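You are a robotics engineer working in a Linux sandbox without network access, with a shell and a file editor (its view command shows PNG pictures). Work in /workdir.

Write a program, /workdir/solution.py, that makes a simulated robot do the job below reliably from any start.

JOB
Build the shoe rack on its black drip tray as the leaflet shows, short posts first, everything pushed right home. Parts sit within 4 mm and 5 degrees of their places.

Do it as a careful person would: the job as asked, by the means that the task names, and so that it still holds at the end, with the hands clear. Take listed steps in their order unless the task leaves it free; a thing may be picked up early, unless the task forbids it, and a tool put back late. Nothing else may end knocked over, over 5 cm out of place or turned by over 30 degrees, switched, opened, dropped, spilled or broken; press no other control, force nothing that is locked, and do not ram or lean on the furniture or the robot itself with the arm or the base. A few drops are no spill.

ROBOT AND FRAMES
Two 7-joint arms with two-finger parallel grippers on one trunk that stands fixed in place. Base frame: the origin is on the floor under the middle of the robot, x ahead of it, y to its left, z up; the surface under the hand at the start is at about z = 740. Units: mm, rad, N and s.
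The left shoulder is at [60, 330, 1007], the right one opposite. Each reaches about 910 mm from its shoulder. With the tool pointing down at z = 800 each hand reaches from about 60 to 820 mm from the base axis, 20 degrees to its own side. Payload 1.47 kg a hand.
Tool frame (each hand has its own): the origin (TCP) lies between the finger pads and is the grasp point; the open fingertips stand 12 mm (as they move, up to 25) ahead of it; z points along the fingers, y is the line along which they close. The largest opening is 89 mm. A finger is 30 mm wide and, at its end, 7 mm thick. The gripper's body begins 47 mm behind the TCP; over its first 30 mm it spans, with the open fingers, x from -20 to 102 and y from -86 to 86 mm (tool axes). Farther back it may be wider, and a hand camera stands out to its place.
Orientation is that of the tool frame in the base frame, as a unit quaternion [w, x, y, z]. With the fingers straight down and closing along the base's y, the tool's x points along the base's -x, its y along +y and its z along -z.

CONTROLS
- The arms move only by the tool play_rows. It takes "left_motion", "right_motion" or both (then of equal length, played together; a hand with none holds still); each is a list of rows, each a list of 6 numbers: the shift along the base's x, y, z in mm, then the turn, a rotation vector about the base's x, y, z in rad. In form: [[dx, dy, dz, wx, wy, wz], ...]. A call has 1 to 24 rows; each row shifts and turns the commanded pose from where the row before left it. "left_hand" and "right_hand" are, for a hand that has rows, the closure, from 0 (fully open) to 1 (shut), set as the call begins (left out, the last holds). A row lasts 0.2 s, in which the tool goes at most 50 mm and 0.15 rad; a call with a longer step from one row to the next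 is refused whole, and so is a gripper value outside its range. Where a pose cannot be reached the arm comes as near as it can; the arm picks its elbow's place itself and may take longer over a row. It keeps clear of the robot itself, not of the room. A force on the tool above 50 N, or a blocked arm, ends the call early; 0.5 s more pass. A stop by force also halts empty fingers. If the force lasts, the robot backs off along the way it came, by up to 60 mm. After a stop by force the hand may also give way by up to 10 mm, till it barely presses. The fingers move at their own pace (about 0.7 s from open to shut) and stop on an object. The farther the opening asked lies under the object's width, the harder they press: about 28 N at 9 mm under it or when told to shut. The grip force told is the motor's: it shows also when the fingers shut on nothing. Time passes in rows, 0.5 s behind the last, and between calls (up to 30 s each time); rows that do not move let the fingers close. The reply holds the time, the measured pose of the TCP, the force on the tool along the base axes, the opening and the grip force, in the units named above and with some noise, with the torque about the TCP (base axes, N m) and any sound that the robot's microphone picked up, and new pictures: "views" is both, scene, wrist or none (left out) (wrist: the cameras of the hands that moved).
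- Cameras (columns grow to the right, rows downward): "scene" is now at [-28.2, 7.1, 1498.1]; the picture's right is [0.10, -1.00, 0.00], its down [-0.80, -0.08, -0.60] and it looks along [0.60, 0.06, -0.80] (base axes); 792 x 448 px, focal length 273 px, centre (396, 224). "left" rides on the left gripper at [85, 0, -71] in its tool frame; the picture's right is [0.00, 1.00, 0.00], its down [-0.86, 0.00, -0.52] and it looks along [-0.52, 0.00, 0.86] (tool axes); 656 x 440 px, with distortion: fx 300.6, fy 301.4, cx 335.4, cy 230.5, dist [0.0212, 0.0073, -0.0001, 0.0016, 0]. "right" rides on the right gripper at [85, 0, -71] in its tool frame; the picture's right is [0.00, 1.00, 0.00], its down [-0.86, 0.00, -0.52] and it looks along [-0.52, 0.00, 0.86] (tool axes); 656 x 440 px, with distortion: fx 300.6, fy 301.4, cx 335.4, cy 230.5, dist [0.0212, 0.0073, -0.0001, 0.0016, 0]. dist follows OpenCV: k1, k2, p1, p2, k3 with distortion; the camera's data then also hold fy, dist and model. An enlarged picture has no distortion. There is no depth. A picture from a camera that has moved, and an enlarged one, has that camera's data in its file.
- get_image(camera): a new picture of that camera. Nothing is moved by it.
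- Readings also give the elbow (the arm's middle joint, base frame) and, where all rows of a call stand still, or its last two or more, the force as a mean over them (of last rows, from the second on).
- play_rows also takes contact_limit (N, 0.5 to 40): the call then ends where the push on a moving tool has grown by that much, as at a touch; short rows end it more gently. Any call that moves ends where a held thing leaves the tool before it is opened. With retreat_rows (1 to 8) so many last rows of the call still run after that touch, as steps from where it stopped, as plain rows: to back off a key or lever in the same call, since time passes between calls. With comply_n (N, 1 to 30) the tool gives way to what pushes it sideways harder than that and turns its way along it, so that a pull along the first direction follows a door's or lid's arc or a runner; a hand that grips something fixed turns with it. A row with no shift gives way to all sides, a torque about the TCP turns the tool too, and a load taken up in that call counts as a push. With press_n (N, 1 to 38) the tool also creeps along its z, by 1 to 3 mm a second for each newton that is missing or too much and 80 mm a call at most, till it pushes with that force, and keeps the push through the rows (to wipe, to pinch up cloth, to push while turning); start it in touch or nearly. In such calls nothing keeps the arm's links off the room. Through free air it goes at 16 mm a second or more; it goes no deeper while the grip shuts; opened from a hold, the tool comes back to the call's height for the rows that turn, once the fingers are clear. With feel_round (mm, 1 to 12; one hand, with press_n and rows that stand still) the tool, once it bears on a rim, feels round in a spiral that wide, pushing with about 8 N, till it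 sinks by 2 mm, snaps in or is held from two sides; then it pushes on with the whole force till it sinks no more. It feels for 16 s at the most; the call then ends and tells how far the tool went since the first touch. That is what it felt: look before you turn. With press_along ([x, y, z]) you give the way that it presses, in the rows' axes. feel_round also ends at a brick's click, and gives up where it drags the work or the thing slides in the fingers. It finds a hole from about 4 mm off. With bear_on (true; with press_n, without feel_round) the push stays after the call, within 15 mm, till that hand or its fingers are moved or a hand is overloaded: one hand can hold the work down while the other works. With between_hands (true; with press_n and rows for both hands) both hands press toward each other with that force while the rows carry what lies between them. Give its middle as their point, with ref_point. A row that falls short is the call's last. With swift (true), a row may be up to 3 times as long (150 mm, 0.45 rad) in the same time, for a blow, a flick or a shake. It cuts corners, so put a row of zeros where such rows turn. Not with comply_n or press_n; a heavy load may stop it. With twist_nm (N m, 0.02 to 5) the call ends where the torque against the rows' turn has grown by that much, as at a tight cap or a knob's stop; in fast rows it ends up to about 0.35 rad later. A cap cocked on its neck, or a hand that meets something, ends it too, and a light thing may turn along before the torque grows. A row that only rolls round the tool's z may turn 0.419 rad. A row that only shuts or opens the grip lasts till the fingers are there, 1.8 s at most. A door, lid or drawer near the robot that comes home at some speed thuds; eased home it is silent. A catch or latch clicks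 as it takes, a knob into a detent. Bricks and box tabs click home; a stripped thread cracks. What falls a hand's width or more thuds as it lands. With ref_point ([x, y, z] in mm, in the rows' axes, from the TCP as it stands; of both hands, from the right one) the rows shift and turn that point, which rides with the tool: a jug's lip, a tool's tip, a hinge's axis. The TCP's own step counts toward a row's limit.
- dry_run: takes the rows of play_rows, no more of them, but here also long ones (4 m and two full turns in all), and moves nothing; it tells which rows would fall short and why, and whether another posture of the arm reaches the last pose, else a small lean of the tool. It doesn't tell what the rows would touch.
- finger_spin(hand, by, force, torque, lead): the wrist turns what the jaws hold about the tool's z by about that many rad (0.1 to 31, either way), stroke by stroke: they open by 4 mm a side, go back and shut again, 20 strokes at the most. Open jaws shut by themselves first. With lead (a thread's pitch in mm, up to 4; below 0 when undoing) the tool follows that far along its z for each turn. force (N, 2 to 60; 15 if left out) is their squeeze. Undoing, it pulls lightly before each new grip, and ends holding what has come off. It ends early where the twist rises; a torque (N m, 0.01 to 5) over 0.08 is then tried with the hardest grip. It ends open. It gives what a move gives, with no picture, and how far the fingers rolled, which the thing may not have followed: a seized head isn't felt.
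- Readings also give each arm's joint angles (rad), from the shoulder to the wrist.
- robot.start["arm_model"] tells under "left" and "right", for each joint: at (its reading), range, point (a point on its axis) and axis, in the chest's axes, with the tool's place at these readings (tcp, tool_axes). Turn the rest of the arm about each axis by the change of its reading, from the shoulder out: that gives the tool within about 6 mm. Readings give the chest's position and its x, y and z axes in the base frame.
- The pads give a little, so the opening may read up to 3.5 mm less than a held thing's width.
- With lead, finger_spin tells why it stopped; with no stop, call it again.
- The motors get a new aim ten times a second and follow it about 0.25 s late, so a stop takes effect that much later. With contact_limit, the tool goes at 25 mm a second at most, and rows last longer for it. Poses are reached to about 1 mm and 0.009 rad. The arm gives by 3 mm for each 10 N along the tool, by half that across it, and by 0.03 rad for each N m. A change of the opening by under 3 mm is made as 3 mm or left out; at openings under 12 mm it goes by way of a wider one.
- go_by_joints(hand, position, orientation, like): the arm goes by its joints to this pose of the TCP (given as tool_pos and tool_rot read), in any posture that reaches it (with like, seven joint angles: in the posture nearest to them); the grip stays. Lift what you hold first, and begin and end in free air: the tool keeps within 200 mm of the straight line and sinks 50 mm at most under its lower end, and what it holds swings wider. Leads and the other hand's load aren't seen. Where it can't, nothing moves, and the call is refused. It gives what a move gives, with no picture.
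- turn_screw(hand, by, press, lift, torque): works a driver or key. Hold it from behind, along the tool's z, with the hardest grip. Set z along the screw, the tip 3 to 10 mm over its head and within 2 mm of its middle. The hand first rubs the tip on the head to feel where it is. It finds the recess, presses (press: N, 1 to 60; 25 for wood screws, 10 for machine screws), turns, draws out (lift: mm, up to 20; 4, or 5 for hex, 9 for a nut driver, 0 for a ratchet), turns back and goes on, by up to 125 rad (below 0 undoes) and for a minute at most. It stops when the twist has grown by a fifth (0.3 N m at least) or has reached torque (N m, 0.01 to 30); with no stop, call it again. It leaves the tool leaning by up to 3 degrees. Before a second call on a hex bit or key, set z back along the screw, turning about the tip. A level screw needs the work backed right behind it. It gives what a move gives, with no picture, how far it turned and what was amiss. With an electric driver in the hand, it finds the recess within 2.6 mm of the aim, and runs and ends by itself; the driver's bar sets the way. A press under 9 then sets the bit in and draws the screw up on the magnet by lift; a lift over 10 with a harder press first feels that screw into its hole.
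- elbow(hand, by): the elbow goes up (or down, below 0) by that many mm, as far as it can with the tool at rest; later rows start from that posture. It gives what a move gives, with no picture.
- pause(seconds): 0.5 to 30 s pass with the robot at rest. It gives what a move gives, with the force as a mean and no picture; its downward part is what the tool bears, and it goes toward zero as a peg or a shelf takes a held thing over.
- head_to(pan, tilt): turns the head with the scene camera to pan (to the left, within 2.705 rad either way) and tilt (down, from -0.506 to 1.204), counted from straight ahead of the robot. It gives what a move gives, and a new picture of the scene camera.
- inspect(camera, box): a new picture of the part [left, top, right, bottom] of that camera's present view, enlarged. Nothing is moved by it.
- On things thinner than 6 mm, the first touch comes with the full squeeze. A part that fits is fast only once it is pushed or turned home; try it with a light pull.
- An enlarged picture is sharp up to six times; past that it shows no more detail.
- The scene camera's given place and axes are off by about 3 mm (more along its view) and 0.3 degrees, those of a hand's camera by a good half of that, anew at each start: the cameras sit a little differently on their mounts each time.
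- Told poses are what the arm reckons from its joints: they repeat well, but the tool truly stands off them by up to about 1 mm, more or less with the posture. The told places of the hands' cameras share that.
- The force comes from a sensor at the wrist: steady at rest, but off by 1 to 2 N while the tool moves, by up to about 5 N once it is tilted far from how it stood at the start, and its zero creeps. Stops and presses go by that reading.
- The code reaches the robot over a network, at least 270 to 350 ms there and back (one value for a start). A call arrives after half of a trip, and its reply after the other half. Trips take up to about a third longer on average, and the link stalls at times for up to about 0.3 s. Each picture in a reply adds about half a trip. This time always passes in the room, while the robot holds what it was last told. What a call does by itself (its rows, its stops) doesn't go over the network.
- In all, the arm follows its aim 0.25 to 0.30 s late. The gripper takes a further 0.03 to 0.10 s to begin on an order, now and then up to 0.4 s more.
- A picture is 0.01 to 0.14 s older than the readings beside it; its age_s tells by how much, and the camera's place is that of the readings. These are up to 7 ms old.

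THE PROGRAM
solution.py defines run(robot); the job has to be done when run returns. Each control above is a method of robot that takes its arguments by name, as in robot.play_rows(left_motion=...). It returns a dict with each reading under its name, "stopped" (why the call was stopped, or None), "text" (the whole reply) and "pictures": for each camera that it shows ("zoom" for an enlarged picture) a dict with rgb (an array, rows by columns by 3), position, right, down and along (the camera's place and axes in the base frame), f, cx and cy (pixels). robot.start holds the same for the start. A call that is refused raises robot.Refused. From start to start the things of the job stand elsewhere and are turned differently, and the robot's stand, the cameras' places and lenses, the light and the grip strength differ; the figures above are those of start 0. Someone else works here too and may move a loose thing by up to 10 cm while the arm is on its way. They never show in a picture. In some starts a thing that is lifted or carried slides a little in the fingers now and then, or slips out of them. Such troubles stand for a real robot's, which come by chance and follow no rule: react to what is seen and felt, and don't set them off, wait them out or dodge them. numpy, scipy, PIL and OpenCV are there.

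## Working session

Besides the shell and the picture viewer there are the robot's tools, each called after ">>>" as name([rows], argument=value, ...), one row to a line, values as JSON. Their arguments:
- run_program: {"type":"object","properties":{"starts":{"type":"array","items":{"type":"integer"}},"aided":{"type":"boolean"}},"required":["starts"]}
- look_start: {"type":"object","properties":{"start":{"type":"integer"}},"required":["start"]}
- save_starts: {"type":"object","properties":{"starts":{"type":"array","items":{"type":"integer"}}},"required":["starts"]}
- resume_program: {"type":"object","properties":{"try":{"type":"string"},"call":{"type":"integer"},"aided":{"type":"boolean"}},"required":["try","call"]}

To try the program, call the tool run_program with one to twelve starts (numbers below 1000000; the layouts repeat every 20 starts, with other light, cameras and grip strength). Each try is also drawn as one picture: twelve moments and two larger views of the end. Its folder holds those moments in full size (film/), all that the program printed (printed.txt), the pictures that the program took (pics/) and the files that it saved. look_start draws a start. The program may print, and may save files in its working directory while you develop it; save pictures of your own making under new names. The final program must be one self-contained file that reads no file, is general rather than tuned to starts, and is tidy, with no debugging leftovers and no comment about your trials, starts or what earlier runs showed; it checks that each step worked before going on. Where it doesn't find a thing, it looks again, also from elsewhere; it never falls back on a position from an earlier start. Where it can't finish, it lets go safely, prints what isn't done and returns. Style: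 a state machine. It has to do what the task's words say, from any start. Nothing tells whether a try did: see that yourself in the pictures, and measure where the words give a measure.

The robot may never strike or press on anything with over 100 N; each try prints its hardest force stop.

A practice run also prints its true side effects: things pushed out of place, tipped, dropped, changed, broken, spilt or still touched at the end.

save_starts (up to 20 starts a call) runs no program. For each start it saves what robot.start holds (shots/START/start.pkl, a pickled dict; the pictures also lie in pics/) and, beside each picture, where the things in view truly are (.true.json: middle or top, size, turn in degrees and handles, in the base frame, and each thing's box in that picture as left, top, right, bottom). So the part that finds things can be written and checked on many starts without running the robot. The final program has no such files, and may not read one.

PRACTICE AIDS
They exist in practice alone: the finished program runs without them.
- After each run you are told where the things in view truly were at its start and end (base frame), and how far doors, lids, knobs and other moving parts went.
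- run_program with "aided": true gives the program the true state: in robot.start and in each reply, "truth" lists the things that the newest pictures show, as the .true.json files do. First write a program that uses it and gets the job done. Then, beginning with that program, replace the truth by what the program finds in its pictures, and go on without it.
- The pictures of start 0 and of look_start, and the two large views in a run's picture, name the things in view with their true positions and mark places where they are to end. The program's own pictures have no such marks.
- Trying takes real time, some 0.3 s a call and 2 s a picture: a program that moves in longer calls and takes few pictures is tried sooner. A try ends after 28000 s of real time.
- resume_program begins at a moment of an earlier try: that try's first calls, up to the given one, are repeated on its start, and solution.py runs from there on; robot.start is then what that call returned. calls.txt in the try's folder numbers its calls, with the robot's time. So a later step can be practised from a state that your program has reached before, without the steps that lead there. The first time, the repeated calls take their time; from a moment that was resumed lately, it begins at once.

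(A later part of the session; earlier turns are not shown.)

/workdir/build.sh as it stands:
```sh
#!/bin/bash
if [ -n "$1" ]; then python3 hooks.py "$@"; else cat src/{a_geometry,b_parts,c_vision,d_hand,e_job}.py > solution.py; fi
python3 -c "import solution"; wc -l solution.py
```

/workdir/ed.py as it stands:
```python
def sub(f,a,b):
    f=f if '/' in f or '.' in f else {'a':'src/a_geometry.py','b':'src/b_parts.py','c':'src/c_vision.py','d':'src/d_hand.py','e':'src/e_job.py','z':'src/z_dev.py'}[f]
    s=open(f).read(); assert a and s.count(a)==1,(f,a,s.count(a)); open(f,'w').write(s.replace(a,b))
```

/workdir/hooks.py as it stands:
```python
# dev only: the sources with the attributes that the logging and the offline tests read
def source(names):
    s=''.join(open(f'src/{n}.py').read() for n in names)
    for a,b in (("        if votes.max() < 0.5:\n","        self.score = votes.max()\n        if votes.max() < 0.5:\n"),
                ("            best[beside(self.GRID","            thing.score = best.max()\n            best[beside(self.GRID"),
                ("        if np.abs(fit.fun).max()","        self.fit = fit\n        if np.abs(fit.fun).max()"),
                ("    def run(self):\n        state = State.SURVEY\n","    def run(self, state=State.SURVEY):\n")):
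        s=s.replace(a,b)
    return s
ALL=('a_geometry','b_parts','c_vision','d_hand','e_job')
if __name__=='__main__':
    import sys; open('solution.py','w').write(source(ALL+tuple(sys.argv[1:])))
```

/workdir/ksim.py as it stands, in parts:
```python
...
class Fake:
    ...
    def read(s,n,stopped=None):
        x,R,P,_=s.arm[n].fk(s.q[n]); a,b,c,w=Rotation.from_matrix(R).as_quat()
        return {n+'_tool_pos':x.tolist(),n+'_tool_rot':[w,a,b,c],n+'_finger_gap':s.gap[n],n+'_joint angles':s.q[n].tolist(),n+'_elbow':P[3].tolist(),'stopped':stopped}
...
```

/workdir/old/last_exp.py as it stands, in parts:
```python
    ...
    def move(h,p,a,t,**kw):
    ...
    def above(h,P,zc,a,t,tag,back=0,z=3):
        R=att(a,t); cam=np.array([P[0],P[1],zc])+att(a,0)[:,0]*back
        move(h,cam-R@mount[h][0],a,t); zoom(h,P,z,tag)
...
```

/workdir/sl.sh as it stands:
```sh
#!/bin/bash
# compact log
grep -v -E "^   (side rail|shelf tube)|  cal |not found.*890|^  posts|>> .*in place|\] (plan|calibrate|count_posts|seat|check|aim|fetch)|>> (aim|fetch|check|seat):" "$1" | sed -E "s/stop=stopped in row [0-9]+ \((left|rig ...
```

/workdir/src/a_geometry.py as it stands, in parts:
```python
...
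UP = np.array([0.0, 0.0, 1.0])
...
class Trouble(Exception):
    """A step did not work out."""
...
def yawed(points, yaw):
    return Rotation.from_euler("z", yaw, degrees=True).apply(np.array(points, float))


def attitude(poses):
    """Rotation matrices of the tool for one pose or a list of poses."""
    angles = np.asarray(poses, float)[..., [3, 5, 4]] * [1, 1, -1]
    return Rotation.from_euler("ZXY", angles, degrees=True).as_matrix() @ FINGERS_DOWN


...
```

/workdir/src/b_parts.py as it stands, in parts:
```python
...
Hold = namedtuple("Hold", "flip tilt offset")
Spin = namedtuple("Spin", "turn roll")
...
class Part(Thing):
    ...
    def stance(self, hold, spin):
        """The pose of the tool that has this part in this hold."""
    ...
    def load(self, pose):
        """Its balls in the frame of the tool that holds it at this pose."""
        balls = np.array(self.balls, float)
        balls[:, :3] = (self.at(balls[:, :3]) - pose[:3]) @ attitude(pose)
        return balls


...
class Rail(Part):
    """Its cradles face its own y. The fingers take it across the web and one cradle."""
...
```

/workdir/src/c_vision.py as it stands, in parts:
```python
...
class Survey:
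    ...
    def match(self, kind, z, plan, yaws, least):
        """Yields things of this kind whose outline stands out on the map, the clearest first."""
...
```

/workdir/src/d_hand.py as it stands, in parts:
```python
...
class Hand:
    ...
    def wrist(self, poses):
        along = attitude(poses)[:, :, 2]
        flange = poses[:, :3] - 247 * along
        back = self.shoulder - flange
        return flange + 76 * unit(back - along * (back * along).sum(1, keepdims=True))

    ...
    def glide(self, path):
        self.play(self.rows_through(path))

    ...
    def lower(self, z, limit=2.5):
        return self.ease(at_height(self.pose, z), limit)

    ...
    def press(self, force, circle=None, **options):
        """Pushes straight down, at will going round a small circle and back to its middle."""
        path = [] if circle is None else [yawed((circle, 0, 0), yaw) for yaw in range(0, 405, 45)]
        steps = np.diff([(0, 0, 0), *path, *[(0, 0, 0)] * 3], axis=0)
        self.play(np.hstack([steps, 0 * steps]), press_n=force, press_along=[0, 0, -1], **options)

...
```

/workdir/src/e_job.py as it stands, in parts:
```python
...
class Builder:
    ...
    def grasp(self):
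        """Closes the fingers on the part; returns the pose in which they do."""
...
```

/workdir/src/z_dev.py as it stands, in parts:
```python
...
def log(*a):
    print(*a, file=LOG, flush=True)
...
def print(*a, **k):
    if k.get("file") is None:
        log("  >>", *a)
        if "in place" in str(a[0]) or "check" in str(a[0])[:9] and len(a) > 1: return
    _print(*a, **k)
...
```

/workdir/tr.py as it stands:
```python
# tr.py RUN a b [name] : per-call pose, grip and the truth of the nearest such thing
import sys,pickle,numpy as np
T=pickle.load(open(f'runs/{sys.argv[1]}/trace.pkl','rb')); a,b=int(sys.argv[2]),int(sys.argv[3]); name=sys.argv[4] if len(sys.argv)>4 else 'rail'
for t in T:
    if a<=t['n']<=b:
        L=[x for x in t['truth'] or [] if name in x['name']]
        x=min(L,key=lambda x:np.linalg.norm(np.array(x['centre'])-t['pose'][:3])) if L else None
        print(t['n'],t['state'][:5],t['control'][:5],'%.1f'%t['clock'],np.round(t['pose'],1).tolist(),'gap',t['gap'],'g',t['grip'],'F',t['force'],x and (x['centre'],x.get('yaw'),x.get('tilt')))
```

```bash
cd /workdir && cat > t_touch.py <<'EOF'
import glob,pickle,re,numpy as np,sys,collections
C=collections.defaultdict(list)
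for run in sorted(glob.glob(sys.argv[1])):
    L=open(run+'/log.txt').read().split('\n'); label=None; st=None
    for i,l in enumerate(L):
        m=re.match(r'  move (.*?) (left|right) Hold',l)
        if m: label=m.group(1)
        m=re.match(r'\[\d+s #\d+\] (\w+)',l)
        if m: st=m.group(1)
        m=re.match(r'  set_down at (\[.*?\])',l)
        if m and st=='seat':
            g=np.array(eval(m.group(1))); hs=[]
            for k in L[i+1:i+30]:
                if k.startswith('  height') or 'TROUBLE' in k: break
                z=re.search(r'-> z ([\d.]+)',k)
                if z: hs.append(round(float(z.group(1))-g[2]))
            kind=' '.join(label.split()[-2:]) if 'post' in label else label.split()[0]+' '+label.split()[-1]
            C[kind].append(tuple(hs))
for k,v in C.items(): print(k,len(v),sorted(collections.Counter(v).items()))
EOF
python3 t_touch.py 'runs/01[789]_*' | tr -d ' '
```

```text
shortpost104[((-1,),3),((0,),21),((1,),1),((7,),1),((8,),1),((12,1),1),((13,0),2),((15,0),1),((18,-1),3),((19,-1),2),((19,0),6),((19,2),2),((19,6),1),((19,19,-1),2),((19,19,0),1),((19,19,2),1),((19,19,5),1),((20,0),12),((20,1),3),((20,5),1),((20,9),2),((20,11,-1),1),((20,15,-1),1),((20,15,0),1),((20,19,0),4),((20,20,-1),1),((20,20,0),6),((20,20,1),1),((20,20,2),3),((20,20,5),2),((20,20,6),2),((20,20,20,0),1),((20,20,20,2),1),((21,0),1),((21,3),1),((21,10),1),((21,20,0),1),((21,20,2),2),((21,20,8),1),((21,21,8),1),((22,4),1),((22,6),1),((22,21,4),1),((22,22,20,4),1)]
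NoneNone9[((-1,),1),((0,),6),((1,),1),((8,0),1)]
lowerrail52[((-1,),1),((0,),24),((1,),18),((4,),4),((5,),2),((16,0),1),((17,2),1),((20,3),1)]
lowertube24[((-1,),2),((0,),19),((1,),3)]
longpost100[((-1,),8),((0,),79),((1,),9),((15,-1),3),((16,0),1)]
upperrail51[((-1,),2),((0,),36),((1,),6),((3,),1),((4,),2),((10,10,10,10,10),1),((11,11,11,11,10),1),((17,0),1),((20,14,14,14,13),1)]
uppertube24[((-1,),2),((0,),8),((1,),2),((8,-1),2),((9,-1),1),((9,0),2),((9,5),1),((9,9,8,9,8,0),1),((9,9,9,0),1),((9,9,9,9,9,9),1),((10,0),2),((10,1),1)]
```

```bash
cd /workdir && cat > tmp/e20.py <<'EOF'
from ed import sub
sub('d','''        try:
            reply = getattr(self.robot, control)(**arguments)
        except self.robot.Refused as refusal:
            raise Trouble(f"{control} was refused: {refusal}") from refusal
        self.reading.update(reply)
        return reply
''','''        """Gives the robot an order, and makes sure that a held part is still held as it was."""
        opening = self.opening
        try:
            reply = getattr(self.robot, control)(**arguments)
        except self.robot.Refused as refusal:
            raise Trouble(f"{control} was refused: {refusal}") from refusal
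        self.reading.update(reply)
        if self.load is not None and self.opening < 4:
            self.load = None
            raise Trouble("the part slipped out of the fingers")
        if self.load is not None and self.opening < opening - 5:
            self.load[:, :3] -= 20 * UP @ attitude(self.pose)
            raise Trouble("the part slipped down to the fingertips")
        return reply
''')
sub('d','''            if self.load is not None and self.opening < 10:
                self.load = None
                raise Trouble("the part slipped out of the fingers")
''','')
sub('d','''        self.glide([above])
        if np.linalg.norm(self.pose[:2] - goal[:2]) > 2:
            self.missed.extend(self.wrist(above[None]))
            raise Trouble(f"the {self.name} arm does not get above its goal")
''','''        for _ in range(4):
            if np.linalg.norm(self.pose[:2] - goal[:2]) < 1.2:
                return
            self.glide([above])
        if np.linalg.norm(self.pose[:2] - goal[:2]) > 2:
            self.missed.extend(self.wrist(above[None]))
            raise Trouble(f"the {self.name} arm does not get above its goal")
''')
sub('e','self.failures[move.hand, type(move.part), move.hold] += 1','self.failures[move.hand, type(move.part), move.hold.flip, move.hold.tilt] += 1')
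sub('e','self.failures[hand, type(site), hold]','self.failures[hand, type(site), hold.flip, hold.tilt]')
sub('e','''        """Closes the fingers on the part; returns the pose in which they do."""
        hand, part = self.move.hand, self.move.part
        pose = part.stance(self.move.hold, self.move.take)
''','''        """Closes the fingers on the part, and notes just where they have it."""
        hand, part, hold = self.move.hand, self.move.part, self.move.hold
        pose = part.stance(hold, self.move.take)
''')
sub('e','''            raise Trouble(f"the fingers did not close on the {part.name}")
        return pose
''','''            raise Trouble(f"the fingers did not close on the {part.name}")
        miss = yawed((hand.pose - pose)[:3], -pose[3])[0]
        self.move.hold = hold._replace(offset=hold.offset + miss)
''')
sub('e','''        move.hand.load = part.load(self.grasp())
''','''        self.grasp()
        move.hand.load = part.load(move.hand.pose)
''')
sub('e','''        hand.lower(pose[2] - 1)
        for search in ({"circle": 0}, {"circle": 1.5}, {"circle": 3}, {"feel_round": 4}):
            if hand.pose[2] < pose[2] + place.proud:
                return True
            hand.press(8, **search)
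        return hand.pose[2] < pose[2] + place.proud
''','''        hand.lower(pose[2] - 1)
        # A part that has slid down in the fingers lands early, be it in its seat or on the rim.
        early = hand.pose[2] - pose[2]
        slide = max(early if early < self.JOINT_DEPTH - 6 else early - self.JOINT_DEPTH, 0)
        for search in ({"circle": 0}, {"circle": 1.5}, {"circle": 3}, {"feel_round": 4}):
            if hand.pose[2] < pose[2] + slide + place.proud:
                return True
            hand.press(8, **search)
        return hand.pose[2] < pose[2] + slide + place.proud
''')
sub('e','''    MOST_NUDGES = 3
''','''    MOST_NUDGES = 3
    JOINT_DEPTH = 20
''')
EOF
python3 - <<'EOF'
exec(open('tmp/e20.py').read())
import hooks; exec(hooks.source(hooks.ALL[:2]))
r=Rail((0,0,0),40)
print(r.stance(Hold(180,25,1),Spin(0,0))-r.stance(Hold(180,25,0),Spin(0,0)), yawed((r.stance(Hold(180,25,1),Spin(0,0))-r.stance(Hold(180,25,0),Spin(0,0)))[:3],-220))
EOF
./build.sh z_dev; grep -n "def \|class " ksim.py | head -30
```

```text
[-0.76604444 -0.64278761  0.          0.          0.          0.        ] [1.00000000e+00 3.70851988e-16 0.00000000e+00]
1494 solution.py
6:class Fake:
8:    def __init__(s,start):
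11:    def read(s,n,stopped=None):
14:    def play_rows(s,**k):
35:    def elbow(s,hand,by):
44:    def go_by_joints(s,hand,position,orientation,like):
47:def fake_sight(self,mark,work,solids,slant=(0,0),leeway=True):
53:def print(*a,**k):
57:def route(s,goal,solids,pull):
61:def steer(s,path,onward,solids):
66:def sim(k):
```

>>> run_program(starts=[320,322,323,326,328,329,331,332,334,335,336,339], aided=true)

```text
start 320: the program ran to its end; ended at 1171 s after 646 calls; force stops 0; side effects: none; picture: runs/020_start320/film.png
truly, at the start (base frame, mm): rack drip tray middle [579.0, 95.0, 754.0], turned -92.0 degrees; short post middle [371.0, 180.0, 775.0], turned -91.0 degrees; short post middle [370.0, 135.0, 775.0], turned -91.0 degrees; short post middle [369.0, 91.0, 775.0], turned -91.0 degrees; short post middle [368.0, 46.0, 775.0], turned -91.0 degrees; side rail middle [535.0, 351.0, 762.0], turned -86.0 degrees; side rail middle [624.0, 427.0, 762.0], turned -86.0 degrees; shelf tube middle [570.0, -181.0, 760.0], turned 11.0 degrees; shelf tube middle [579.0, -224.0, 760.0], turned 11.0 degrees; shelf tube middle [587.0, -266.0, 760.0], turned 11.0 degrees; long post middle [375.0, 358.0, 815.0], turned -91.0 degrees; long post middle [374.0, 313.0, 815.0], turned -91.0 degrees; long post middle [373.0, 269.0, 815.0], turned -91.0 degrees; long post middle [372.0, 224.0, 815.0], turned -91.0 degrees; side rail middle [494.0, 492.0, 762.0], turned -92.0 degrees; side rail middle [575.0, 609.0, 762.0], turned -128.0 degrees
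truly, at the end (base frame, mm): rack drip tray middle [580.0, 96.0, 754.0], turned -92.0 degrees; short post middle [487.0, 259.0, 779.0], turned -78.0 degrees; short post middle [672.0, -68.0, 779.0], turned -125.0 degrees; short post middle [476.0, -61.0, 779.0], turned -109.0 degrees; short post middle [683.0, 252.0, 779.0], turned -32.0 degrees; side rail middle [585.0, 251.0, 816.0], turned -92.0 degrees; side rail middle [574.0, -59.0, 816.0], turned 88.0 degrees; shelf tube middle [580.0, 95.0, 820.0], turned 88.0 degrees; shelf tube middle [520.0, 98.0, 974.0], turned 88.0 degrees; shelf tube middle [580.0, 96.0, 974.0], turned 88.0 degrees; long post middle [488.0, 259.0, 893.0], turned -48.0 degrees; long post middle [476.0, -61.0, 893.0], turned -124.0 degrees; long post middle [684.0, 252.0, 893.0], turned -18.0 degrees; side rail middle [586.0, 250.0, 970.0], turned -92.0 degrees; side rail middle [574.0, -59.0, 970.0], turned 88.0 degrees; shelf tube middle [640.0, 94.0, 974.0], turned 88.0 degrees
The rack is built.
clock 1170.3 calls 646

start 322: the program ran to its end; ended at 1153 s after 655 calls; force stops 0; side effects: none; picture: runs/020_start322/film.png
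truly, at the start (base frame, mm): rack drip tray middle [486.0, 169.0, 754.0], turned -95.0 degrees; short post middle [294.0, 212.0, 775.0], turned -94.0 degrees; short post middle [291.0, 167.0, 775.0], turned -94.0 degrees; short post middle [288.0, 123.0, 775.0], turned -94.0 degrees; short post middle [284.0, 79.0, 775.0], turned -94.0 degrees; side rail middle [482.0, 395.0, 762.0], turned -90.0 degrees; side rail middle [645.0, 456.0, 762.0], turned -88.0 degrees; shelf tube middle [481.0, -112.0, 760.0], turned -24.0 degrees; shelf tube middle [463.0, -151.0, 760.0], turned -24.0 degrees; shelf tube middle [446.0, -190.0, 760.0], turned -24.0 degrees; long post middle [307.0, 389.0, 815.0], turned -94.0 degrees; long post middle [303.0, 345.0, 815.0], turned -94.0 degrees; long post middle [300.0, 301.0, 815.0], turned -94.0 degrees; long post middle [297.0, 256.0, 815.0], turned -94.0 degrees; side rail middle [438.0, 515.0, 762.0], turned 90.0 degrees; side rail middle [506.0, 642.0, 762.0], turned -62.0 degrees
truly, at the end (base frame, mm): rack drip tray middle [485.0, 169.0, 754.0], turned -95.0 degrees; short post middle [401.0, 337.0, 779.0], turned -100.0 degrees; short post middle [374.0, 17.0, 779.0], turned -117.0 degrees; short post middle [569.0, 1.0, 779.0], turned -116.0 degrees; short post middle [596.0, 320.0, 779.0], turned 6.0 degrees; side rail middle [498.0, 323.0, 816.0], turned -95.0 degrees; side rail middle [472.0, 14.0, 816.0], turned 85.0 degrees; shelf tube middle [545.0, 163.0, 820.0], turned 85.0 degrees; shelf tube middle [485.0, 168.0, 820.0], turned 85.0 degrees; shelf tube middle [425.0, 174.0, 820.0], turned 85.0 degrees; long post middle [596.0, 319.0, 893.0], turned -24.0 degrees; long post middle [401.0, 337.0, 893.0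], turned -114.0 degrees; long post middle [569.0, 1.0, 893.0], turned -146.0 degrees; long post middle [374.0, 16.0, 893.0], turned -114.0 degrees; side rail middle [472.0, 14.0, 970.0], turned 86.0 degrees; side rail middle [498.0, 323.0, 970.0], turned -95.0 degrees
The rack is built.
clock 1153.1 calls 655

start 323: the program ran to its end; ended at 1231 s after 659 calls; force stops 0; side effects: none; picture: runs/020_start323/film.png
truly, at the start (base frame, mm): rack drip tray middle [531.0, 7.0, 754.0], turned -87.0 degrees; short post middle [335.0, 149.0, 775.0], turned -95.0 degrees; short post middle [331.0, 105.0, 775.0], turned -95.0 degrees; short post middle [327.0, 60.0, 775.0], turned -95.0 degrees; short post middle [324.0, 16.0, 775.0], turned -95.0 degrees; side rail middle [515.0, 231.0, 762.0], turned -91.0 degrees; side rail middle [552.0, 316.0, 762.0], turned -90.0 degrees; shelf tube middle [462.0, -275.0, 760.0], turned 5.0 degrees; shelf tube middle [466.0, -318.0, 760.0], turned 5.0 degrees; shelf tube middle [470.0, -361.0, 760.0], turned 5.0 degrees; long post middle [349.0, 326.0, 815.0], turned -95.0 degrees; long post middle [345.0, 282.0, 815.0], turned -95.0 degrees; long post middle [342.0, 238.0, 815.0], turned -95.0 degrees; long post middle [338.0, 193.0, 815.0], turned -95.0 degrees; side rail middle [551.0, 417.0, 762.0], turned -91.0 degrees; side rail middle [397.0, 478.0, 762.0], turned 87.0 degrees
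truly, at the end (base frame, mm): rack drip tray middle [532.0, 7.0, 754.0], turned -87.0 degrees; short post middle [426.0, 162.0, 779.0], turned -86.0 degrees; short post middle [442.0, -157.0, 779.0], turned -122.0 degrees; short post middle [638.0, -147.0, 779.0], turned -135.0 degrees; short post middle [622.0, 172.0, 779.0], turned -62.0 degrees; side rail middle [540.0, -148.0, 816.0], turned 93.0 degrees; side rail middle [524.0, 161.0, 970.0], turned -87.0 degrees; shelf tube middle [472.0, 4.0, 820.0], turned 93.0 degrees; shelf tube middle [472.0, 3.0, 974.0], turned 93.0 degrees; shelf tube middle [532.0, 7.0, 974.0], turned 93.0 degrees; long post middle [426.0, 161.0, 893.0], turned -91.0 degrees; long post middle [638.0, -147.0, 893.0], turned -152.0 degrees; long post middle [442.0, -158.0, 893.0], turned -137.0 degrees; long post middle [622.0, 171.0, 893.0], turned -17.0 degrees; side rail middle [524.0, 162.0, 816.0], turned -87.0 degrees; side rail middle [540.0, -148.0, 970.0], turned 94.0 degrees
The rack is built.
clock 1230.8 calls 659

start 326: the program ran to its end; ended at 1227 s after 658 calls; force stops 0; side effects: none; picture: runs/020_start326/film.png
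truly, at the start (base frame, mm): rack drip tray middle [592.0, 162.0, 754.0], turned -90.0 degrees; short post middle [394.0, 292.0, 775.0], turned -84.0 degrees; short post middle [398.0, 248.0, 775.0], turned -84.0 degrees; short post middle [403.0, 204.0, 775.0], turned -84.0 degrees; short post middle [407.0, 160.0, 775.0], turned -84.0 degrees; side rail middle [627.0, 393.0, 762.0], turned -84.0 degrees; side rail middle [599.0, 462.0, 762.0], turned -88.0 degrees; shelf tube middle [498.0, -96.0, 760.0], turned 11.0 degrees; shelf tube middle [506.0, -139.0, 760.0], turned 11.0 degrees; shelf tube middle [514.0, -181.0, 760.0], turned 11.0 degrees; long post middle [376.0, 469.0, 815.0], turned -84.0 degrees; long post middle [380.0, 425.0, 815.0], turned -84.0 degrees; long post middle [385.0, 381.0, 815.0], turned -84.0 degrees; long post middle [389.0, 337.0, 815.0], turned -84.0 degrees; side rail middle [529.0, 548.0, 762.0], turned -83.0 degrees; side rail middle [476.0, 657.0, 762.0], turned -79.0 degrees
truly, at the end (base frame, mm): rack drip tray middle [592.0, 162.0, 754.0], turned -90.0 degrees; short post middle [493.0, 322.0, 779.0], turned -85.0 degrees; short post middle [690.0, 2.0, 779.0], turned -112.0 degrees; short post middle [494.0, 2.0, 779.0], turned -113.0 degrees; short post middle [689.0, 322.0, 779.0], turned -40.0 degrees; side rail middle [591.0, 317.0, 816.0], turned -90.0 degrees; side rail middle [592.0, 7.0, 816.0], turned 90.0 degrees; shelf tube middle [651.0, 161.0, 974.0], turned -90.0 degrees; shelf tube middle [531.0, 161.0, 974.0], turned 90.0 degrees; shelf tube middle [591.0, 162.0, 974.0], turned 90.0 degrees; long post middle [494.0, 1.0, 893.0], turned -69.0 degrees; long post middle [493.0, 322.0, 893.0],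 turned -55.0 degrees; long post middle [689.0, 321.0, 893.0], turned -24.0 degrees; long post middle [689.0, 3.0, 893.0], turned -114.0 degrees; side rail middle [591.0, 6.0, 970.0], turned 90.0 degrees; side rail middle [591.0, 316.0, 970.0], turned -90.0 degrees
The rack is built.
clock 1226.8 calls 658

start 328: the program ran to its end; ended at 1192 s after 649 calls; force stops 0; side effects: none; picture: runs/020_start328/film.png
truly, at the start (base frame, mm): rack drip tray middle [635.0, 88.0, 754.0], turned -91.0 degrees; short post middle [381.0, 155.0, 775.0], turned -89.0 degrees; short post middle [382.0, 110.0, 775.0], turned -89.0 degrees; short post middle [383.0, 66.0, 775.0], turned -89.0 degrees; short post middle [383.0, 21.0, 775.0], turned -89.0 degrees; side rail middle [604.0, 322.0, 762.0], turned -96.0 degrees; side rail middle [588.0, 416.0, 762.0], turned -92.0 degrees; shelf tube middle [622.0, -171.0, 760.0], turned 9.0 degrees; shelf tube middle [629.0, -214.0, 760.0], turned 9.0 degrees; shelf tube middle [636.0, -256.0, 760.0], turned 9.0 degrees; long post middle [379.0, 333.0, 815.0], turned -89.0 degrees; long post middle [380.0, 288.0, 815.0], turned -89.0 degrees; long post middle [380.0, 244.0, 815.0], turned -89.0 degrees; long post middle [381.0, 199.0, 815.0], turned -89.0 degrees; side rail middle [601.0, 475.0, 762.0], turned -90.0 degrees; side rail middle [546.0, 590.0, 762.0], turned -127.0 degrees
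truly, at the end (base frame, mm): rack drip tray middle [636.0, 88.0, 754.0], turned -91.0 degrees; short post middle [536.0, -70.0, 779.0], turned -87.0 degrees; short post middle [732.0, -73.0, 779.0], turned -133.0 degrees; short post middle [736.0, 247.0, 779.0], turned -46.0 degrees; short post middle [540.0, 250.0, 779.0], turned -61.0 degrees; side rail middle [638.0, 244.0, 816.0], turned -91.0 degrees; side rail middle [638.0, 244.0, 970.0], turned -91.0 degrees; shelf tube middle [696.0, 87.0, 820.0], turned -91.0 degrees; shelf tube middle [696.0, 88.0, 974.0], turned 89.0 degrees; shelf tube middle [575.0, 91.0, 974.0], turned 89.0 degrees; long post middle [736.0, 247.0, 893.0], turned -30.0 degrees; long post middle [732.0, -72.0, 893.0], turned -150.0 degrees; long post middle [540.0, 251.0, 893.0], turned -29.0 degrees; long post middle [536.0, -69.0, 893.0], turned -123.0 degrees; side rail middle [634.0, -66.0, 816.0], turned 89.0 degrees; side rail middle [634.0, -65.0, 970.0], turned 89.0 degrees
The rack is built.
clock 1191.8 calls 649

start 329: the program ran to its end; ended at 1138 s after 645 calls; force stops 0; side effects: none; picture: runs/020_start329/film.png
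truly, at the start (base frame, mm): rack drip tray middle [645.0, 98.0, 754.0], turned -94.0 degrees; short post middle [422.0, 121.0, 775.0], turned -90.0 degrees; short post middle [422.0, 76.0, 775.0], turned -90.0 degrees; short post middle [422.0, 32.0, 775.0], turned -90.0 degrees; short post middle [422.0, -13.0, 775.0], turned -90.0 degrees; side rail middle [686.0, 338.0, 762.0], turned 81.0 degrees; side rail middle [671.0, 459.0, 762.0], turned 79.0 degrees; shelf tube middle [608.0, -149.0, 760.0], turned 2.0 degrees; shelf tube middle [609.0, -192.0, 760.0], turned 2.0 degrees; shelf tube middle [611.0, -235.0, 760.0], turned 2.0 degrees; long post middle [422.0, 299.0, 815.0], turned -90.0 degrees; long post middle [422.0, 254.0, 815.0], turned -90.0 degrees; long post middle [422.0, 210.0, 815.0], turned -90.0 degrees; long post middle [422.0, 165.0, 815.0], turned -90.0 degrees; side rail middle [654.0, 645.0, 762.0], turned -96.0 degrees; side rail middle [672.0, 565.0, 762.0], turned -88.0 degrees
truly, at the end (base frame, mm): rack drip tray middle [645.0, 99.0, 754.0], turned -94.0 degrees; short post middle [559.0, 266.0, 779.0], turned -124.0 degrees; short post middle [536.0, -53.0, 779.0], turned -109.0 degrees; short post middle [755.0, 252.0, 779.0], turned -30.0 degrees; short post middle [732.0, -67.0, 779.0], turned -109.0 degrees; side rail middle [634.0, -55.0, 816.0], turned 86.0 degrees; side rail middle [634.0, -56.0, 970.0], turned 86.0 degrees; shelf tube middle [645.0, 100.0, 820.0], turned 86.0 degrees; shelf tube middle [586.0, 104.0, 820.0], turned 86.0 degrees; shelf tube middle [705.0, 94.0, 974.0], turned 86.0 degrees; long post middle [755.0, 251.0, 893.0], turned -50.0 degrees; long post middle [559.0, 266.0, 893.0], turned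 -64.0 degrees; long post middle [536.0, -53.0, 893.0], turned -125.0 degrees; side rail middle [657.0, 254.0, 970.0], turned -94.0 degrees; side rail middle [657.0, 254.0, 816.0], turned -94.0 degrees; shelf tube middle [586.0, 103.0, 974.0], turned 86.0 degrees
The rack is built.
clock 1138.0 calls 645

start 331: the program ran to its end; ended at 1820 s after 1019 calls; force stops 0; side effects: none; picture: runs/020_start331/film.png
truly, at the start (base frame, mm): rack drip tray middle [590.0, 40.0, 754.0], turned -88.0 degrees; short post middle [400.0, 95.0, 775.0], turned -85.0 degrees; short post middle [404.0, 50.0, 775.0], turned -85.0 degrees; short post middle [408.0, 6.0, 775.0], turned -85.0 degrees; short post middle [412.0, -38.0, 775.0], turned -85.0 degrees; side rail middle [600.0, 276.0, 762.0], turned -81.0 degrees; side rail middle [591.0, 346.0, 762.0], turned -90.0 degrees; shelf tube middle [580.0, -201.0, 760.0], turned -5.0 degrees; shelf tube middle [577.0, -243.0, 760.0], turned -5.0 degrees; shelf tube middle [573.0, -286.0, 760.0], turned -5.0 degrees; long post middle [384.0, 272.0, 815.0], turned -85.0 degrees; long post middle [388.0, 228.0, 815.0], turned -85.0 degrees; long post middle [392.0, 183.0, 815.0], turned -85.0 degrees; long post middle [396.0, 139.0, 815.0], turned -85.0 degrees; side rail middle [601.0, 449.0, 762.0], turned -82.0 degrees; side rail middle [676.0, 565.0, 762.0], turned -102.0 degrees
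truly, at the end (base frame, mm): rack drip tray middle [561.0, 40.0, 754.0], turned -80.0 degrees; short post middle [684.0, -101.0, 779.0], turned -120.0 degrees; short post middle [491.0, -134.0, 779.0], turned -76.0 degrees; side rail middle [587.0, -113.0, 816.0], turned 100.0 degrees; side rail middle [591.0, 346.0, 762.0], turned -90.0 degrees; shelf tube middle [580.0, -200.0, 760.0], turned -5.0 degrees; shelf tube middle [577.0, -243.0, 760.0], turned -5.0 degrees; shelf tube middle [573.0, -286.0, 760.0], turned -5.0 degrees; long post middle [684.0, -100.0, 893.0], turned -135.0 degrees; long post middle [475.0, 139.0, 765.0], turned 35.0 degrees; long post middle [372.0, 170.0, 815.0], turned -92.0 degrees; long post middle [421.0, 138.0, 762.0], turned -172.0 degrees; side rail middle [535.0, 192.0, 816.0], turned -81.0 degrees; side rail middle [676.0, 565.0, 762.0], turned -102.0 degrees; shelf tube middle [502.0, 29.0, 820.0], turned 100.0 degrees; shelf tube middle [561.0, 39.0, 820.0], turned 100.0 degrees
aim: nothing is to be seen where expected at [683. 204. 838.]
seat: the long post does not go into its seat
plan: no long post is to be seen
plan: no long post is to be seen
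plan: no long post is to be seen
plan: no long post is to be seen
plan: no long post is to be seen
plan: no long post is to be seen
plan: no long post is to be seen
plan: no long post is to be seen
plan: no long post is to be seen
plan: no long post is to be seen
plan: no long post is to be seen
plan: no long post is to be seen
Not done: far left long post, near right long post, near left long post, upper right rail, upper left rail, upper far tube, upper middle tube, upper near tube, top tier upright
clock 1819.6 calls 1019

start 332: the program ran to its end; ended at 1385 s after 745 calls; force stops 0; side effects: none; picture: runs/020_start332/film.png
truly, at the start (base frame, mm): rack drip tray middle [670.0, 11.0, 754.0], turned -87.0 degrees; short post middle [468.0, 104.0, 775.0], turned -88.0 degrees; short post middle [470.0, 60.0, 775.0], turned -88.0 degrees; short post middle [472.0, 15.0, 775.0], turned -88.0 degrees; short post middle [473.0, -29.0, 775.0], turned -88.0 degrees; side rail middle [655.0, 246.0, 762.0], turned -86.0 degrees; side rail middle [631.0, 314.0, 762.0], turned -88.0 degrees; shelf tube middle [676.0, -277.0, 760.0], turned 18.0 degrees; shelf tube middle [689.0, -318.0, 760.0], turned 18.0 degrees; shelf tube middle [702.0, -359.0, 760.0], turned 18.0 degrees; long post middle [461.0, 282.0, 815.0], turned -88.0 degrees; long post middle [462.0, 238.0, 815.0], turned -88.0 degrees; long post middle [464.0, 193.0, 815.0], turned -88.0 degrees; long post middle [466.0, 149.0, 815.0], turned -88.0 degrees; side rail middle [631.0, 385.0, 762.0], turned -87.0 degrees; side rail middle [556.0, 513.0, 762.0], turned -129.0 degrees
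truly, at the end (base frame, mm): rack drip tray middle [670.0, 12.0, 754.0], turned -88.0 degrees; short post middle [579.0, -152.0, 779.0], turned -115.0 degrees; short post middle [566.0, 168.0, 779.0], turned -87.0 degrees; short post middle [762.0, 176.0, 779.0], turned -60.0 degrees; short post middle [775.0, -144.0, 779.0], turned -116.0 degrees; side rail middle [665.0, 167.0, 816.0], turned -88.0 degrees; side rail middle [677.0, -142.0, 970.0], turned 92.0 degrees; shelf tube middle [731.0, 15.0, 820.0], turned 92.0 degrees; shelf tube middle [671.0, 12.0, 820.0], turned 92.0 degrees; shelf tube middle [731.0, 15.0, 974.0], turned 92.0 degrees; long post middle [567.0, 168.0, 893.0], turned -101.0 degrees; long post middle [775.0, -143.0, 893.0], turned -146.0 degrees; long post middle [763.0, 175.0, 893.0], turned -41.0 degrees; long post middle [579.0, -152.0, 893.0], turned -116.0 degrees; side rail middle [677.0, -143.0, 816.0], turned 92.0 degrees; side rail middle [665.0, 167.0, 970.0], turned -88.0 degrees
fetch: nothing is to be seen where expected at [732. 397. 784.]
The rack is built.
clock 1384.8 calls 745

start 334: the program ran to its end; ended at 1258 s after 694 calls; force stops 0; side effects: none; picture: runs/020_start334/film.png
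truly, at the start (base frame, mm): rack drip tray middle [551.0, 53.0, 754.0], turned -92.0 degrees; short post middle [346.0, 23.0, 775.0], turned -96.0 degrees; short post middle [342.0, -22.0, 775.0], turned -96.0 degrees; short post middle [337.0, -66.0, 775.0], turned -96.0 degrees; short post middle [333.0, -110.0, 775.0], turned -96.0 degrees; side rail middle [575.0, 291.0, 762.0], turned -95.0 degrees; side rail middle [518.0, 362.0, 762.0], turned -92.0 degrees; shelf tube middle [503.0, -201.0, 760.0], turned 10.0 degrees; shelf tube middle [510.0, -244.0, 760.0], turned 10.0 degrees; shelf tube middle [518.0, -286.0, 760.0], turned 10.0 degrees; long post middle [364.0, 200.0, 815.0], turned -96.0 degrees; long post middle [359.0, 155.0, 815.0], turned -96.0 degrees; long post middle [355.0, 111.0, 815.0], turned -96.0 degrees; long post middle [350.0, 67.0, 815.0], turned -96.0 degrees; side rail middle [493.0, 432.0, 762.0], turned -94.0 degrees; side rail middle [594.0, 553.0, 762.0], turned -116.0 degrees
truly, at the end (base frame, mm): rack drip tray middle [549.0, 52.0, 754.0], turned -92.0 degrees; short post middle [458.0, 216.0, 779.0], turned -53.0 degrees; short post middle [641.0, -112.0, 779.0], turned -127.0 degrees; short post middle [445.0, -104.0, 779.0], turned -82.0 degrees; side rail middle [556.0, 207.0, 816.0], turned -92.0 degrees; side rail middle [543.0, -102.0, 970.0], turned 88.0 degrees; shelf tube middle [610.0, 50.0, 820.0], turned 87.0 degrees; shelf tube middle [550.0, 52.0, 820.0], turned 87.0 degrees; shelf tube middle [489.0, 55.0, 974.0], turned 88.0 degrees; long post middle [640.0, -111.0, 893.0], turned -143.0 degrees; long post middle [445.0, -104.0, 893.0], turned -128.0 degrees; long post middle [458.0, 216.0,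 893.0], turned -53.0 degrees; long post middle [654.0, 207.0, 893.0], turned -38.0 degrees; side rail middle [543.0, -103.0, 816.0], turned 88.0 degrees; side rail middle [556.0, 207.0, 970.0], turned -92.0 degrees; shelf tube middle [549.0, 53.0, 974.0], turned 88.0 degrees
aim: nothing is to be seen where expected at [ 640. -112.  968.]
The rack is built.
clock 1257.3 calls 694

start 335: the program ran to its end; ended at 1265 s after 715 calls; force stops 0; side effects: none; picture: runs/020_start335/film.png
truly, at the start (base frame, mm): rack drip tray middle [582.0, 102.0, 754.0], turned -89.0 degrees; short post middle [394.0, 178.0, 775.0], turned -91.0 degrees; short post middle [393.0, 134.0, 775.0], turned -91.0 degrees; short post middle [392.0, 89.0, 775.0], turned -91.0 degrees; short post middle [392.0, 45.0, 775.0], turned -91.0 degrees; side rail middle [587.0, 343.0, 762.0], turned -91.0 degrees; side rail middle [595.0, 415.0, 762.0], turned -89.0 degrees; shelf tube middle [582.0, -155.0, 760.0], turned -3.0 degrees; shelf tube middle [580.0, -198.0, 760.0], turned -3.0 degrees; shelf tube middle [577.0, -241.0, 760.0], turned -3.0 degrees; long post middle [397.0, 356.0, 815.0], turned -91.0 degrees; long post middle [396.0, 312.0, 815.0], turned -91.0 degrees; long post middle [395.0, 267.0, 815.0], turned -91.0 degrees; long post middle [395.0, 223.0, 815.0], turned -91.0 degrees; side rail middle [526.0, 474.0, 762.0], turned -89.0 degrees; side rail middle [522.0, 615.0, 762.0], turned 51.0 degrees
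truly, at the end (base frame, mm): rack drip tray middle [582.0, 103.0, 754.0], turned -89.0 degrees; short post middle [486.0, -59.0, 779.0], turned -90.0 degrees; short post middle [483.0, 261.0, 779.0], turned -62.0 degrees; side rail middle [581.0, 258.0, 816.0], turned -89.0 degrees; side rail middle [581.0, 258.0, 970.0], turned -89.0 degrees; shelf tube middle [642.0, 104.0, 820.0], turned -89.0 degrees; shelf tube middle [523.0, 103.0, 974.0], turned 91.0 degrees; shelf tube middle [583.0, 104.0, 974.0], turned 91.0 degrees; long post middle [679.0, 263.0, 893.0], turned -45.0 degrees; long post middle [483.0, 261.0, 893.0], turned -62.0 degrees; long post middle [682.0, -55.0, 893.0], turned -152.0 degrees; long post middle [486.0, -58.0, 893.0], turned -119.0 degrees; side rail middle [584.0, -51.0, 970.0], turned 91.0 degrees; side rail middle [584.0, -52.0, 816.0], turned 91.0 degrees; shelf tube middle [643.0, 104.0, 974.0], turned 91.0 degrees; shelf tube middle [522.0, 103.0, 820.0], turned 91.0 degrees
seat: the shelf tube does not go into its seat
The rack is built.
clock 1265.2 calls 715

start 336: the program ran to its end; ended at 1199 s after 638 calls; force stops 0; side effects: none; picture: runs/020_start336/film.png
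truly, at the start (base frame, mm): rack drip tray middle [586.0, 95.0, 754.0], turned -88.0 degrees; short post middle [336.0, 69.0, 775.0], turned -84.0 degrees; short post middle [340.0, 25.0, 775.0], turned -84.0 degrees; short post middle [345.0, -20.0, 775.0], turned -84.0 degrees; short post middle [350.0, -64.0, 775.0], turned -84.0 degrees; side rail middle [572.0, 339.0, 762.0], turned -101.0 degrees; side rail middle [516.0, 425.0, 762.0], turned -89.0 degrees; shelf tube middle [465.0, -156.0, 760.0], turned 8.0 degrees; shelf tube middle [471.0, -199.0, 760.0], turned 8.0 degrees; shelf tube middle [477.0, -241.0, 760.0], turned 8.0 degrees; long post middle [317.0, 246.0, 815.0], turned -84.0 degrees; long post middle [322.0, 202.0, 815.0], turned -84.0 degrees; long post middle [326.0, 157.0, 815.0], turned -84.0 degrees; long post middle [331.0, 113.0, 815.0], turned -84.0 degrees; side rail middle [543.0, 497.0, 762.0], turned -79.0 degrees; side rail middle [477.0, 644.0, 762.0], turned -113.0 degrees
truly, at the end (base frame, mm): rack drip tray middle [586.0, 94.0, 754.0], turned -88.0 degrees; short post middle [482.0, 250.0, 779.0], turned -66.0 degrees; short post middle [690.0, -63.0, 779.0], turned -128.0 degrees; short post middle [678.0, 257.0, 779.0], turned -37.0 degrees; short post middle [494.0, -70.0, 779.0], turned -82.0 degrees; side rail middle [580.0, 248.0, 816.0], turned -88.0 degrees; side rail middle [592.0, -62.0, 816.0], turned 92.0 degrees; shelf tube middle [646.0, 95.0, 974.0], turned -88.0 degrees; shelf tube middle [526.0, 91.0, 974.0], turned 92.0 degrees; shelf tube middle [586.0, 93.0, 974.0], turned 92.0 degrees; long post middle [690.0, -62.0, 893.0], turned -142.0 degrees; long post middle [494.0, -71.0, 893.0],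 turned -127.0 degrees; long post middle [483.0, 249.0, 893.0], turned -97.0 degrees; long post middle [678.0, 256.0, 893.0], turned -21.0 degrees; side rail middle [581.0, 248.0, 970.0], turned -88.0 degrees; side rail middle [592.0, -62.0, 970.0], turned 93.0 degrees
The rack is built.
clock 1198.7 calls 638

start 339: the program ran to its end; ended at 1243 s after 702 calls; force stops 0; side effects: none; picture: runs/020_start339/film.png
truly, at the start (base frame, mm): rack drip tray middle [554.0, 10.0, 754.0], turned -77.0 degrees; short post middle [337.0, 58.0, 775.0], turned -90.0 degrees; short post middle [338.0, 13.0, 775.0], turned -90.0 degrees; short post middle [338.0, -31.0, 775.0], turned -90.0 degrees; short post middle [338.0, -76.0, 775.0], turned -90.0 degrees; side rail middle [594.0, 397.0, 762.0], turned -96.0 degrees; side rail middle [618.0, 488.0, 762.0], turned 103.0 degrees; shelf tube middle [421.0, -264.0, 760.0], turned 14.0 degrees; shelf tube middle [432.0, -306.0, 760.0], turned 14.0 degrees; shelf tube middle [442.0, -348.0, 760.0], turned 14.0 degrees; long post middle [337.0, 236.0, 815.0], turned -90.0 degrees; long post middle [337.0, 191.0, 815.0], turned -90.0 degrees; long post middle [337.0, 147.0, 815.0], turned -90.0 degrees; long post middle [337.0, 102.0, 815.0], turned -90.0 degrees; side rail middle [568.0, 257.0, 762.0], turned 88.0 degrees; side rail middle [352.0, 469.0, 762.0], turned -179.0 degrees
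truly, at the end (base frame, mm): rack drip tray middle [555.0, 9.0, 754.0], turned -77.0 degrees; short post middle [686.0, -125.0, 779.0], turned -141.0 degrees; short post middle [495.0, -169.0, 779.0], turned -94.0 degrees; side rail middle [520.0, 160.0, 816.0], turned -77.0 degrees; side rail middle [590.0, -143.0, 970.0], turned 104.0 degrees; shelf tube middle [496.0, -4.0, 974.0], turned 103.0 degrees; shelf tube middle [555.0, 8.0, 974.0], turned 103.0 degrees; shelf tube middle [613.0, 22.0, 974.0], turned 103.0 degrees; long post middle [686.0, -125.0, 893.0], turned -152.0 degrees; long post middle [424.0, 142.0, 893.0], turned -92.0 degrees; long post middle [495.0, -170.0, 893.0], turned -138.0 degrees; long post middle [614.0, 186.0, 893.0], turned -39.0 degrees; side rail middle [590.0, -142.0, 816.0], turned 103.0 degrees; side rail middle [520.0, 159.0, 970.0], turned -77.0 degrees; shelf tube middle [497.0, -5.0, 820.0], turned 103.0 degrees; shelf tube middle [555.0, 9.0, 820.0], turned 103.0 degrees
aim: the part slipped out of the fingers
The rack is built.
clock 1242.8 calls 701
```

```bash
cd /workdir && cp -r src old/src_020 && ./sl.sh runs/020_start331/log.txt | grep -B14 -A42 "nothing is to be seen" | cut -c1-165 | head -75
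```

```text
  set_down at [694.5,-117.2,949.7,32.4,22.0,0.0] shift [0.0,0.0] yaw 0.0 pinch 0.0
    #370 {cl: 2.5} -> z 950.3 xy [695.2,-117.2] F [0.4,-0.4,0.7] gap 16.0 TOUCH the commanded pose now lies on the row's line,as far along as the tool got rows 4
  height 0.6 pose off [0.7,0.0,0.6,-0.1,0.0,0.2]
    #371 {p: 14} -> z 949.8 xy [695.4,-116.3] F [-0.3,-0.8,12.2] gap 16.0  rows 3
    #376 sight [696.8,-113.9,968.0] off [0.3,2.0] slant [-0.2,-0.01] h 133 score 0.78 tilt 30 pic 91
    #378 sight [696.5,-114.0,968.0] off [-0.0,1.9] slant [0.18,0.01] h 133 score 0.89 tilt 22 pic 92
  >>    check [0.1 2.  0.8]
  truth ('long post',[-0.5,0.9,0.0],-142.0,{'tilt': 0})
  move far left long post left H(0,22,0) [397.3,138.9,815.0] 0 S(285,0) -> [683.4,203.8,893.0] S(330,0) 0.1
    #382 sight [397.3,138.5,890.0] off [-0.0,-0.4] slant [0.02,-0.02] h 138 score 0.89 tilt 30 pic 93
    #386 {cl: 6} -> z 870.9 xy [396.9,140.9] F [0.0,0.7,0.3] gap 27.5  rows 7
  part was [397.3,138.5,815.0] 0.0 gap 15.6
    #391 not found [683.4,203.8,838.0] score 0.28
    #393 not found [683.4,203.8,838.0] score 0.30
  TROUBLE nothing is to be seen where expected at [683. 204. 838.]
[716s #393] put_back
  set_down at [396.7,140.8,871.7,285.0,22.0,0.0] shift [-288.5,-53.5] yaw -2.4 pinch 0.0
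    #396 {cl: 2.5} -> z 912.8 xy [396.9,140.8] F [0.4,1.0,0.1] gap 15.6 TOUCH the commanded pose now lies on the row's line,as far along as the tool got rows 11
    #397 {p: 8} -> z 912.1 xy [397.2,139.6] F [0.9,-0.9,7.5] gap 15.6  rows 12
    #398 {p: 8} -> z 911.3 xy [397.5,139.5] F [0.9,-1.7,7.2] gap 15.6  rows 12
    #399 {p: 8} -> z 907.2 xy [397.2,139.7] F [0.6,-0.4,5.8] gap 15.6  rows 12
    #400 TEXT the left tool went since the first touch: [0.6,-0.6,-6.3] [-1.358,1.333,1.855,2.564,-1.164,1.141,-0.084]
    #400 {p: 8,feel: 4} -> z 900.7 xy [397.8,139.1] F [-0.7,0.5,0.4] gap 15.6 SANK
  height 29.0 pose off [1.1,-1.7,29.0,0.1,-0.1,-0.5]
[739s #401] survey
  tray [562.0,38.0,740.0] 10.0 holder [388.0,112.0,740.0] -80.0 edge 675.0
   leaflet [750.0,128.0,740.0] 2.0 0.56
   spool of thread [956.0,530.0,740.0] 0.0 0.58
    #433 not found [361.0,265.4,810.0] score 0.50
    #437 not found [376.4,177.7,810.0] score 0.42
    #439 not found [384.1,133.9,810.0] score 0.50
    #441 not found [391.9,90.1,810.0] score 0.47
    #443 not found [399.6,46.3,810.0] score 0.44
    #444 elbow -41: [101.0,402.1,1292.9] -> [176.0,445.0,1256.1] moved [-0.3,-0.1,-0.3,-0.0,0.1,-0.1] 2.2s
    #446 not found [407.3,2.4,810.0] score 0.46
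  move far left long post left H(0,32,0) [371.2,224.2,815.0] 0 S(270,0) -> [630.7,212.6,893.0] S(330,0) 0.3
    #452 sight [371.2,224.0,890.0] off [-0.0,-0.3] slant [0.02,0.01] h 136 score 0.89 tilt 32 pic 114
    #456 {cl: 6} -> z 872.7 xy [371.7,228.2] F [0.0,0.8,0.6] gap 28.1  rows 7
  part was [371.2,224.0,815.0] 0.0 gap 16.0
    #460 sight [633.1,211.3,838.0] off [2.4,-1.3] slant [-0.01,0.04] h 185 score 0.77 tilt 30 pic 115
  tray [564.4,36.7,740.0] 10.0 goal [633.1,211.3,893.0]
  set_down at [629.1,212.7,950.3,340.0,32.0,0.0] shift [0.0,0.0] yaw 0.0 pinch 0.0
    #463 {cl: 2.5} -> z 965.4 xy [629.6,212.6] F [-0.2,0.7,0.5] gap 16.0 TOUCH the commanded pose now lies on the row's line,as far along as the tool got rows 4
    #464 {p: 8} -> z 964.9 xy [629.8,212.2] F [0.1,0.5,7.0] gap 16.0  rows 12
    #465 {p: 8} -> z 964.7 xy [630.2,212.3] F [-0.4,0.1,7.0] gap 16.0  rows 12
    #466 {p: 8} -> z 964.6 xy [629.8,212.8] F [-0.2,-0.2,7.0] gap 16.0  rows 12
    #467 TEXT the left tool went since the first touch: [0.7,-0.5,-0.5] [-1.164,1.127,1.712,2.07,-1.461,1.012,0.674]
    #467 {p: 8,feel: 4} -> z 964.2 xy [630.6,212.2] F [-0.5,0.7,8.0] gap 16.0  rows 3
  height 13.9 pose off [1.5,-0.5,13.9,-0.4,0.3,0.1]
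  TROUBLE the long post does not go into its seat
[873s #467] put_back
  set_down at [371.2,228.2,872.3,270.0,32.0,0.0] shift [-255.7,58.0] yaw -10.0 pinch 0.0
    #470 {cl: 2.5} -> z 910.3 xy [371.0,227.5] F [-0.3,0.1,0.9] gap 16.0 TOUCH the commanded pose now lies on the row's line,as far along as the tool got rows 12
    #471 {p: 8} -> z 910.4 xy [371.3,227.9] F [-1.1,0.3,7.9] gap 16.0  rows 12
    #472 {p: 8} -> z 910.3 xy [371.5,227.8] F [-0.7,0.2,7.4] gap 16.0  rows 12
    #473 {p: 8} -> z 910.3 xy [371.7,227.5] F [0.1,-0.5,6.9] gap 15.6  rows 12
    #474 TEXT the left tool went since the first touch: [-0.1,-0.6,-1.2] [-1.721,1.688,1.861,2.637,-1.04,1.354,-0.649]
```

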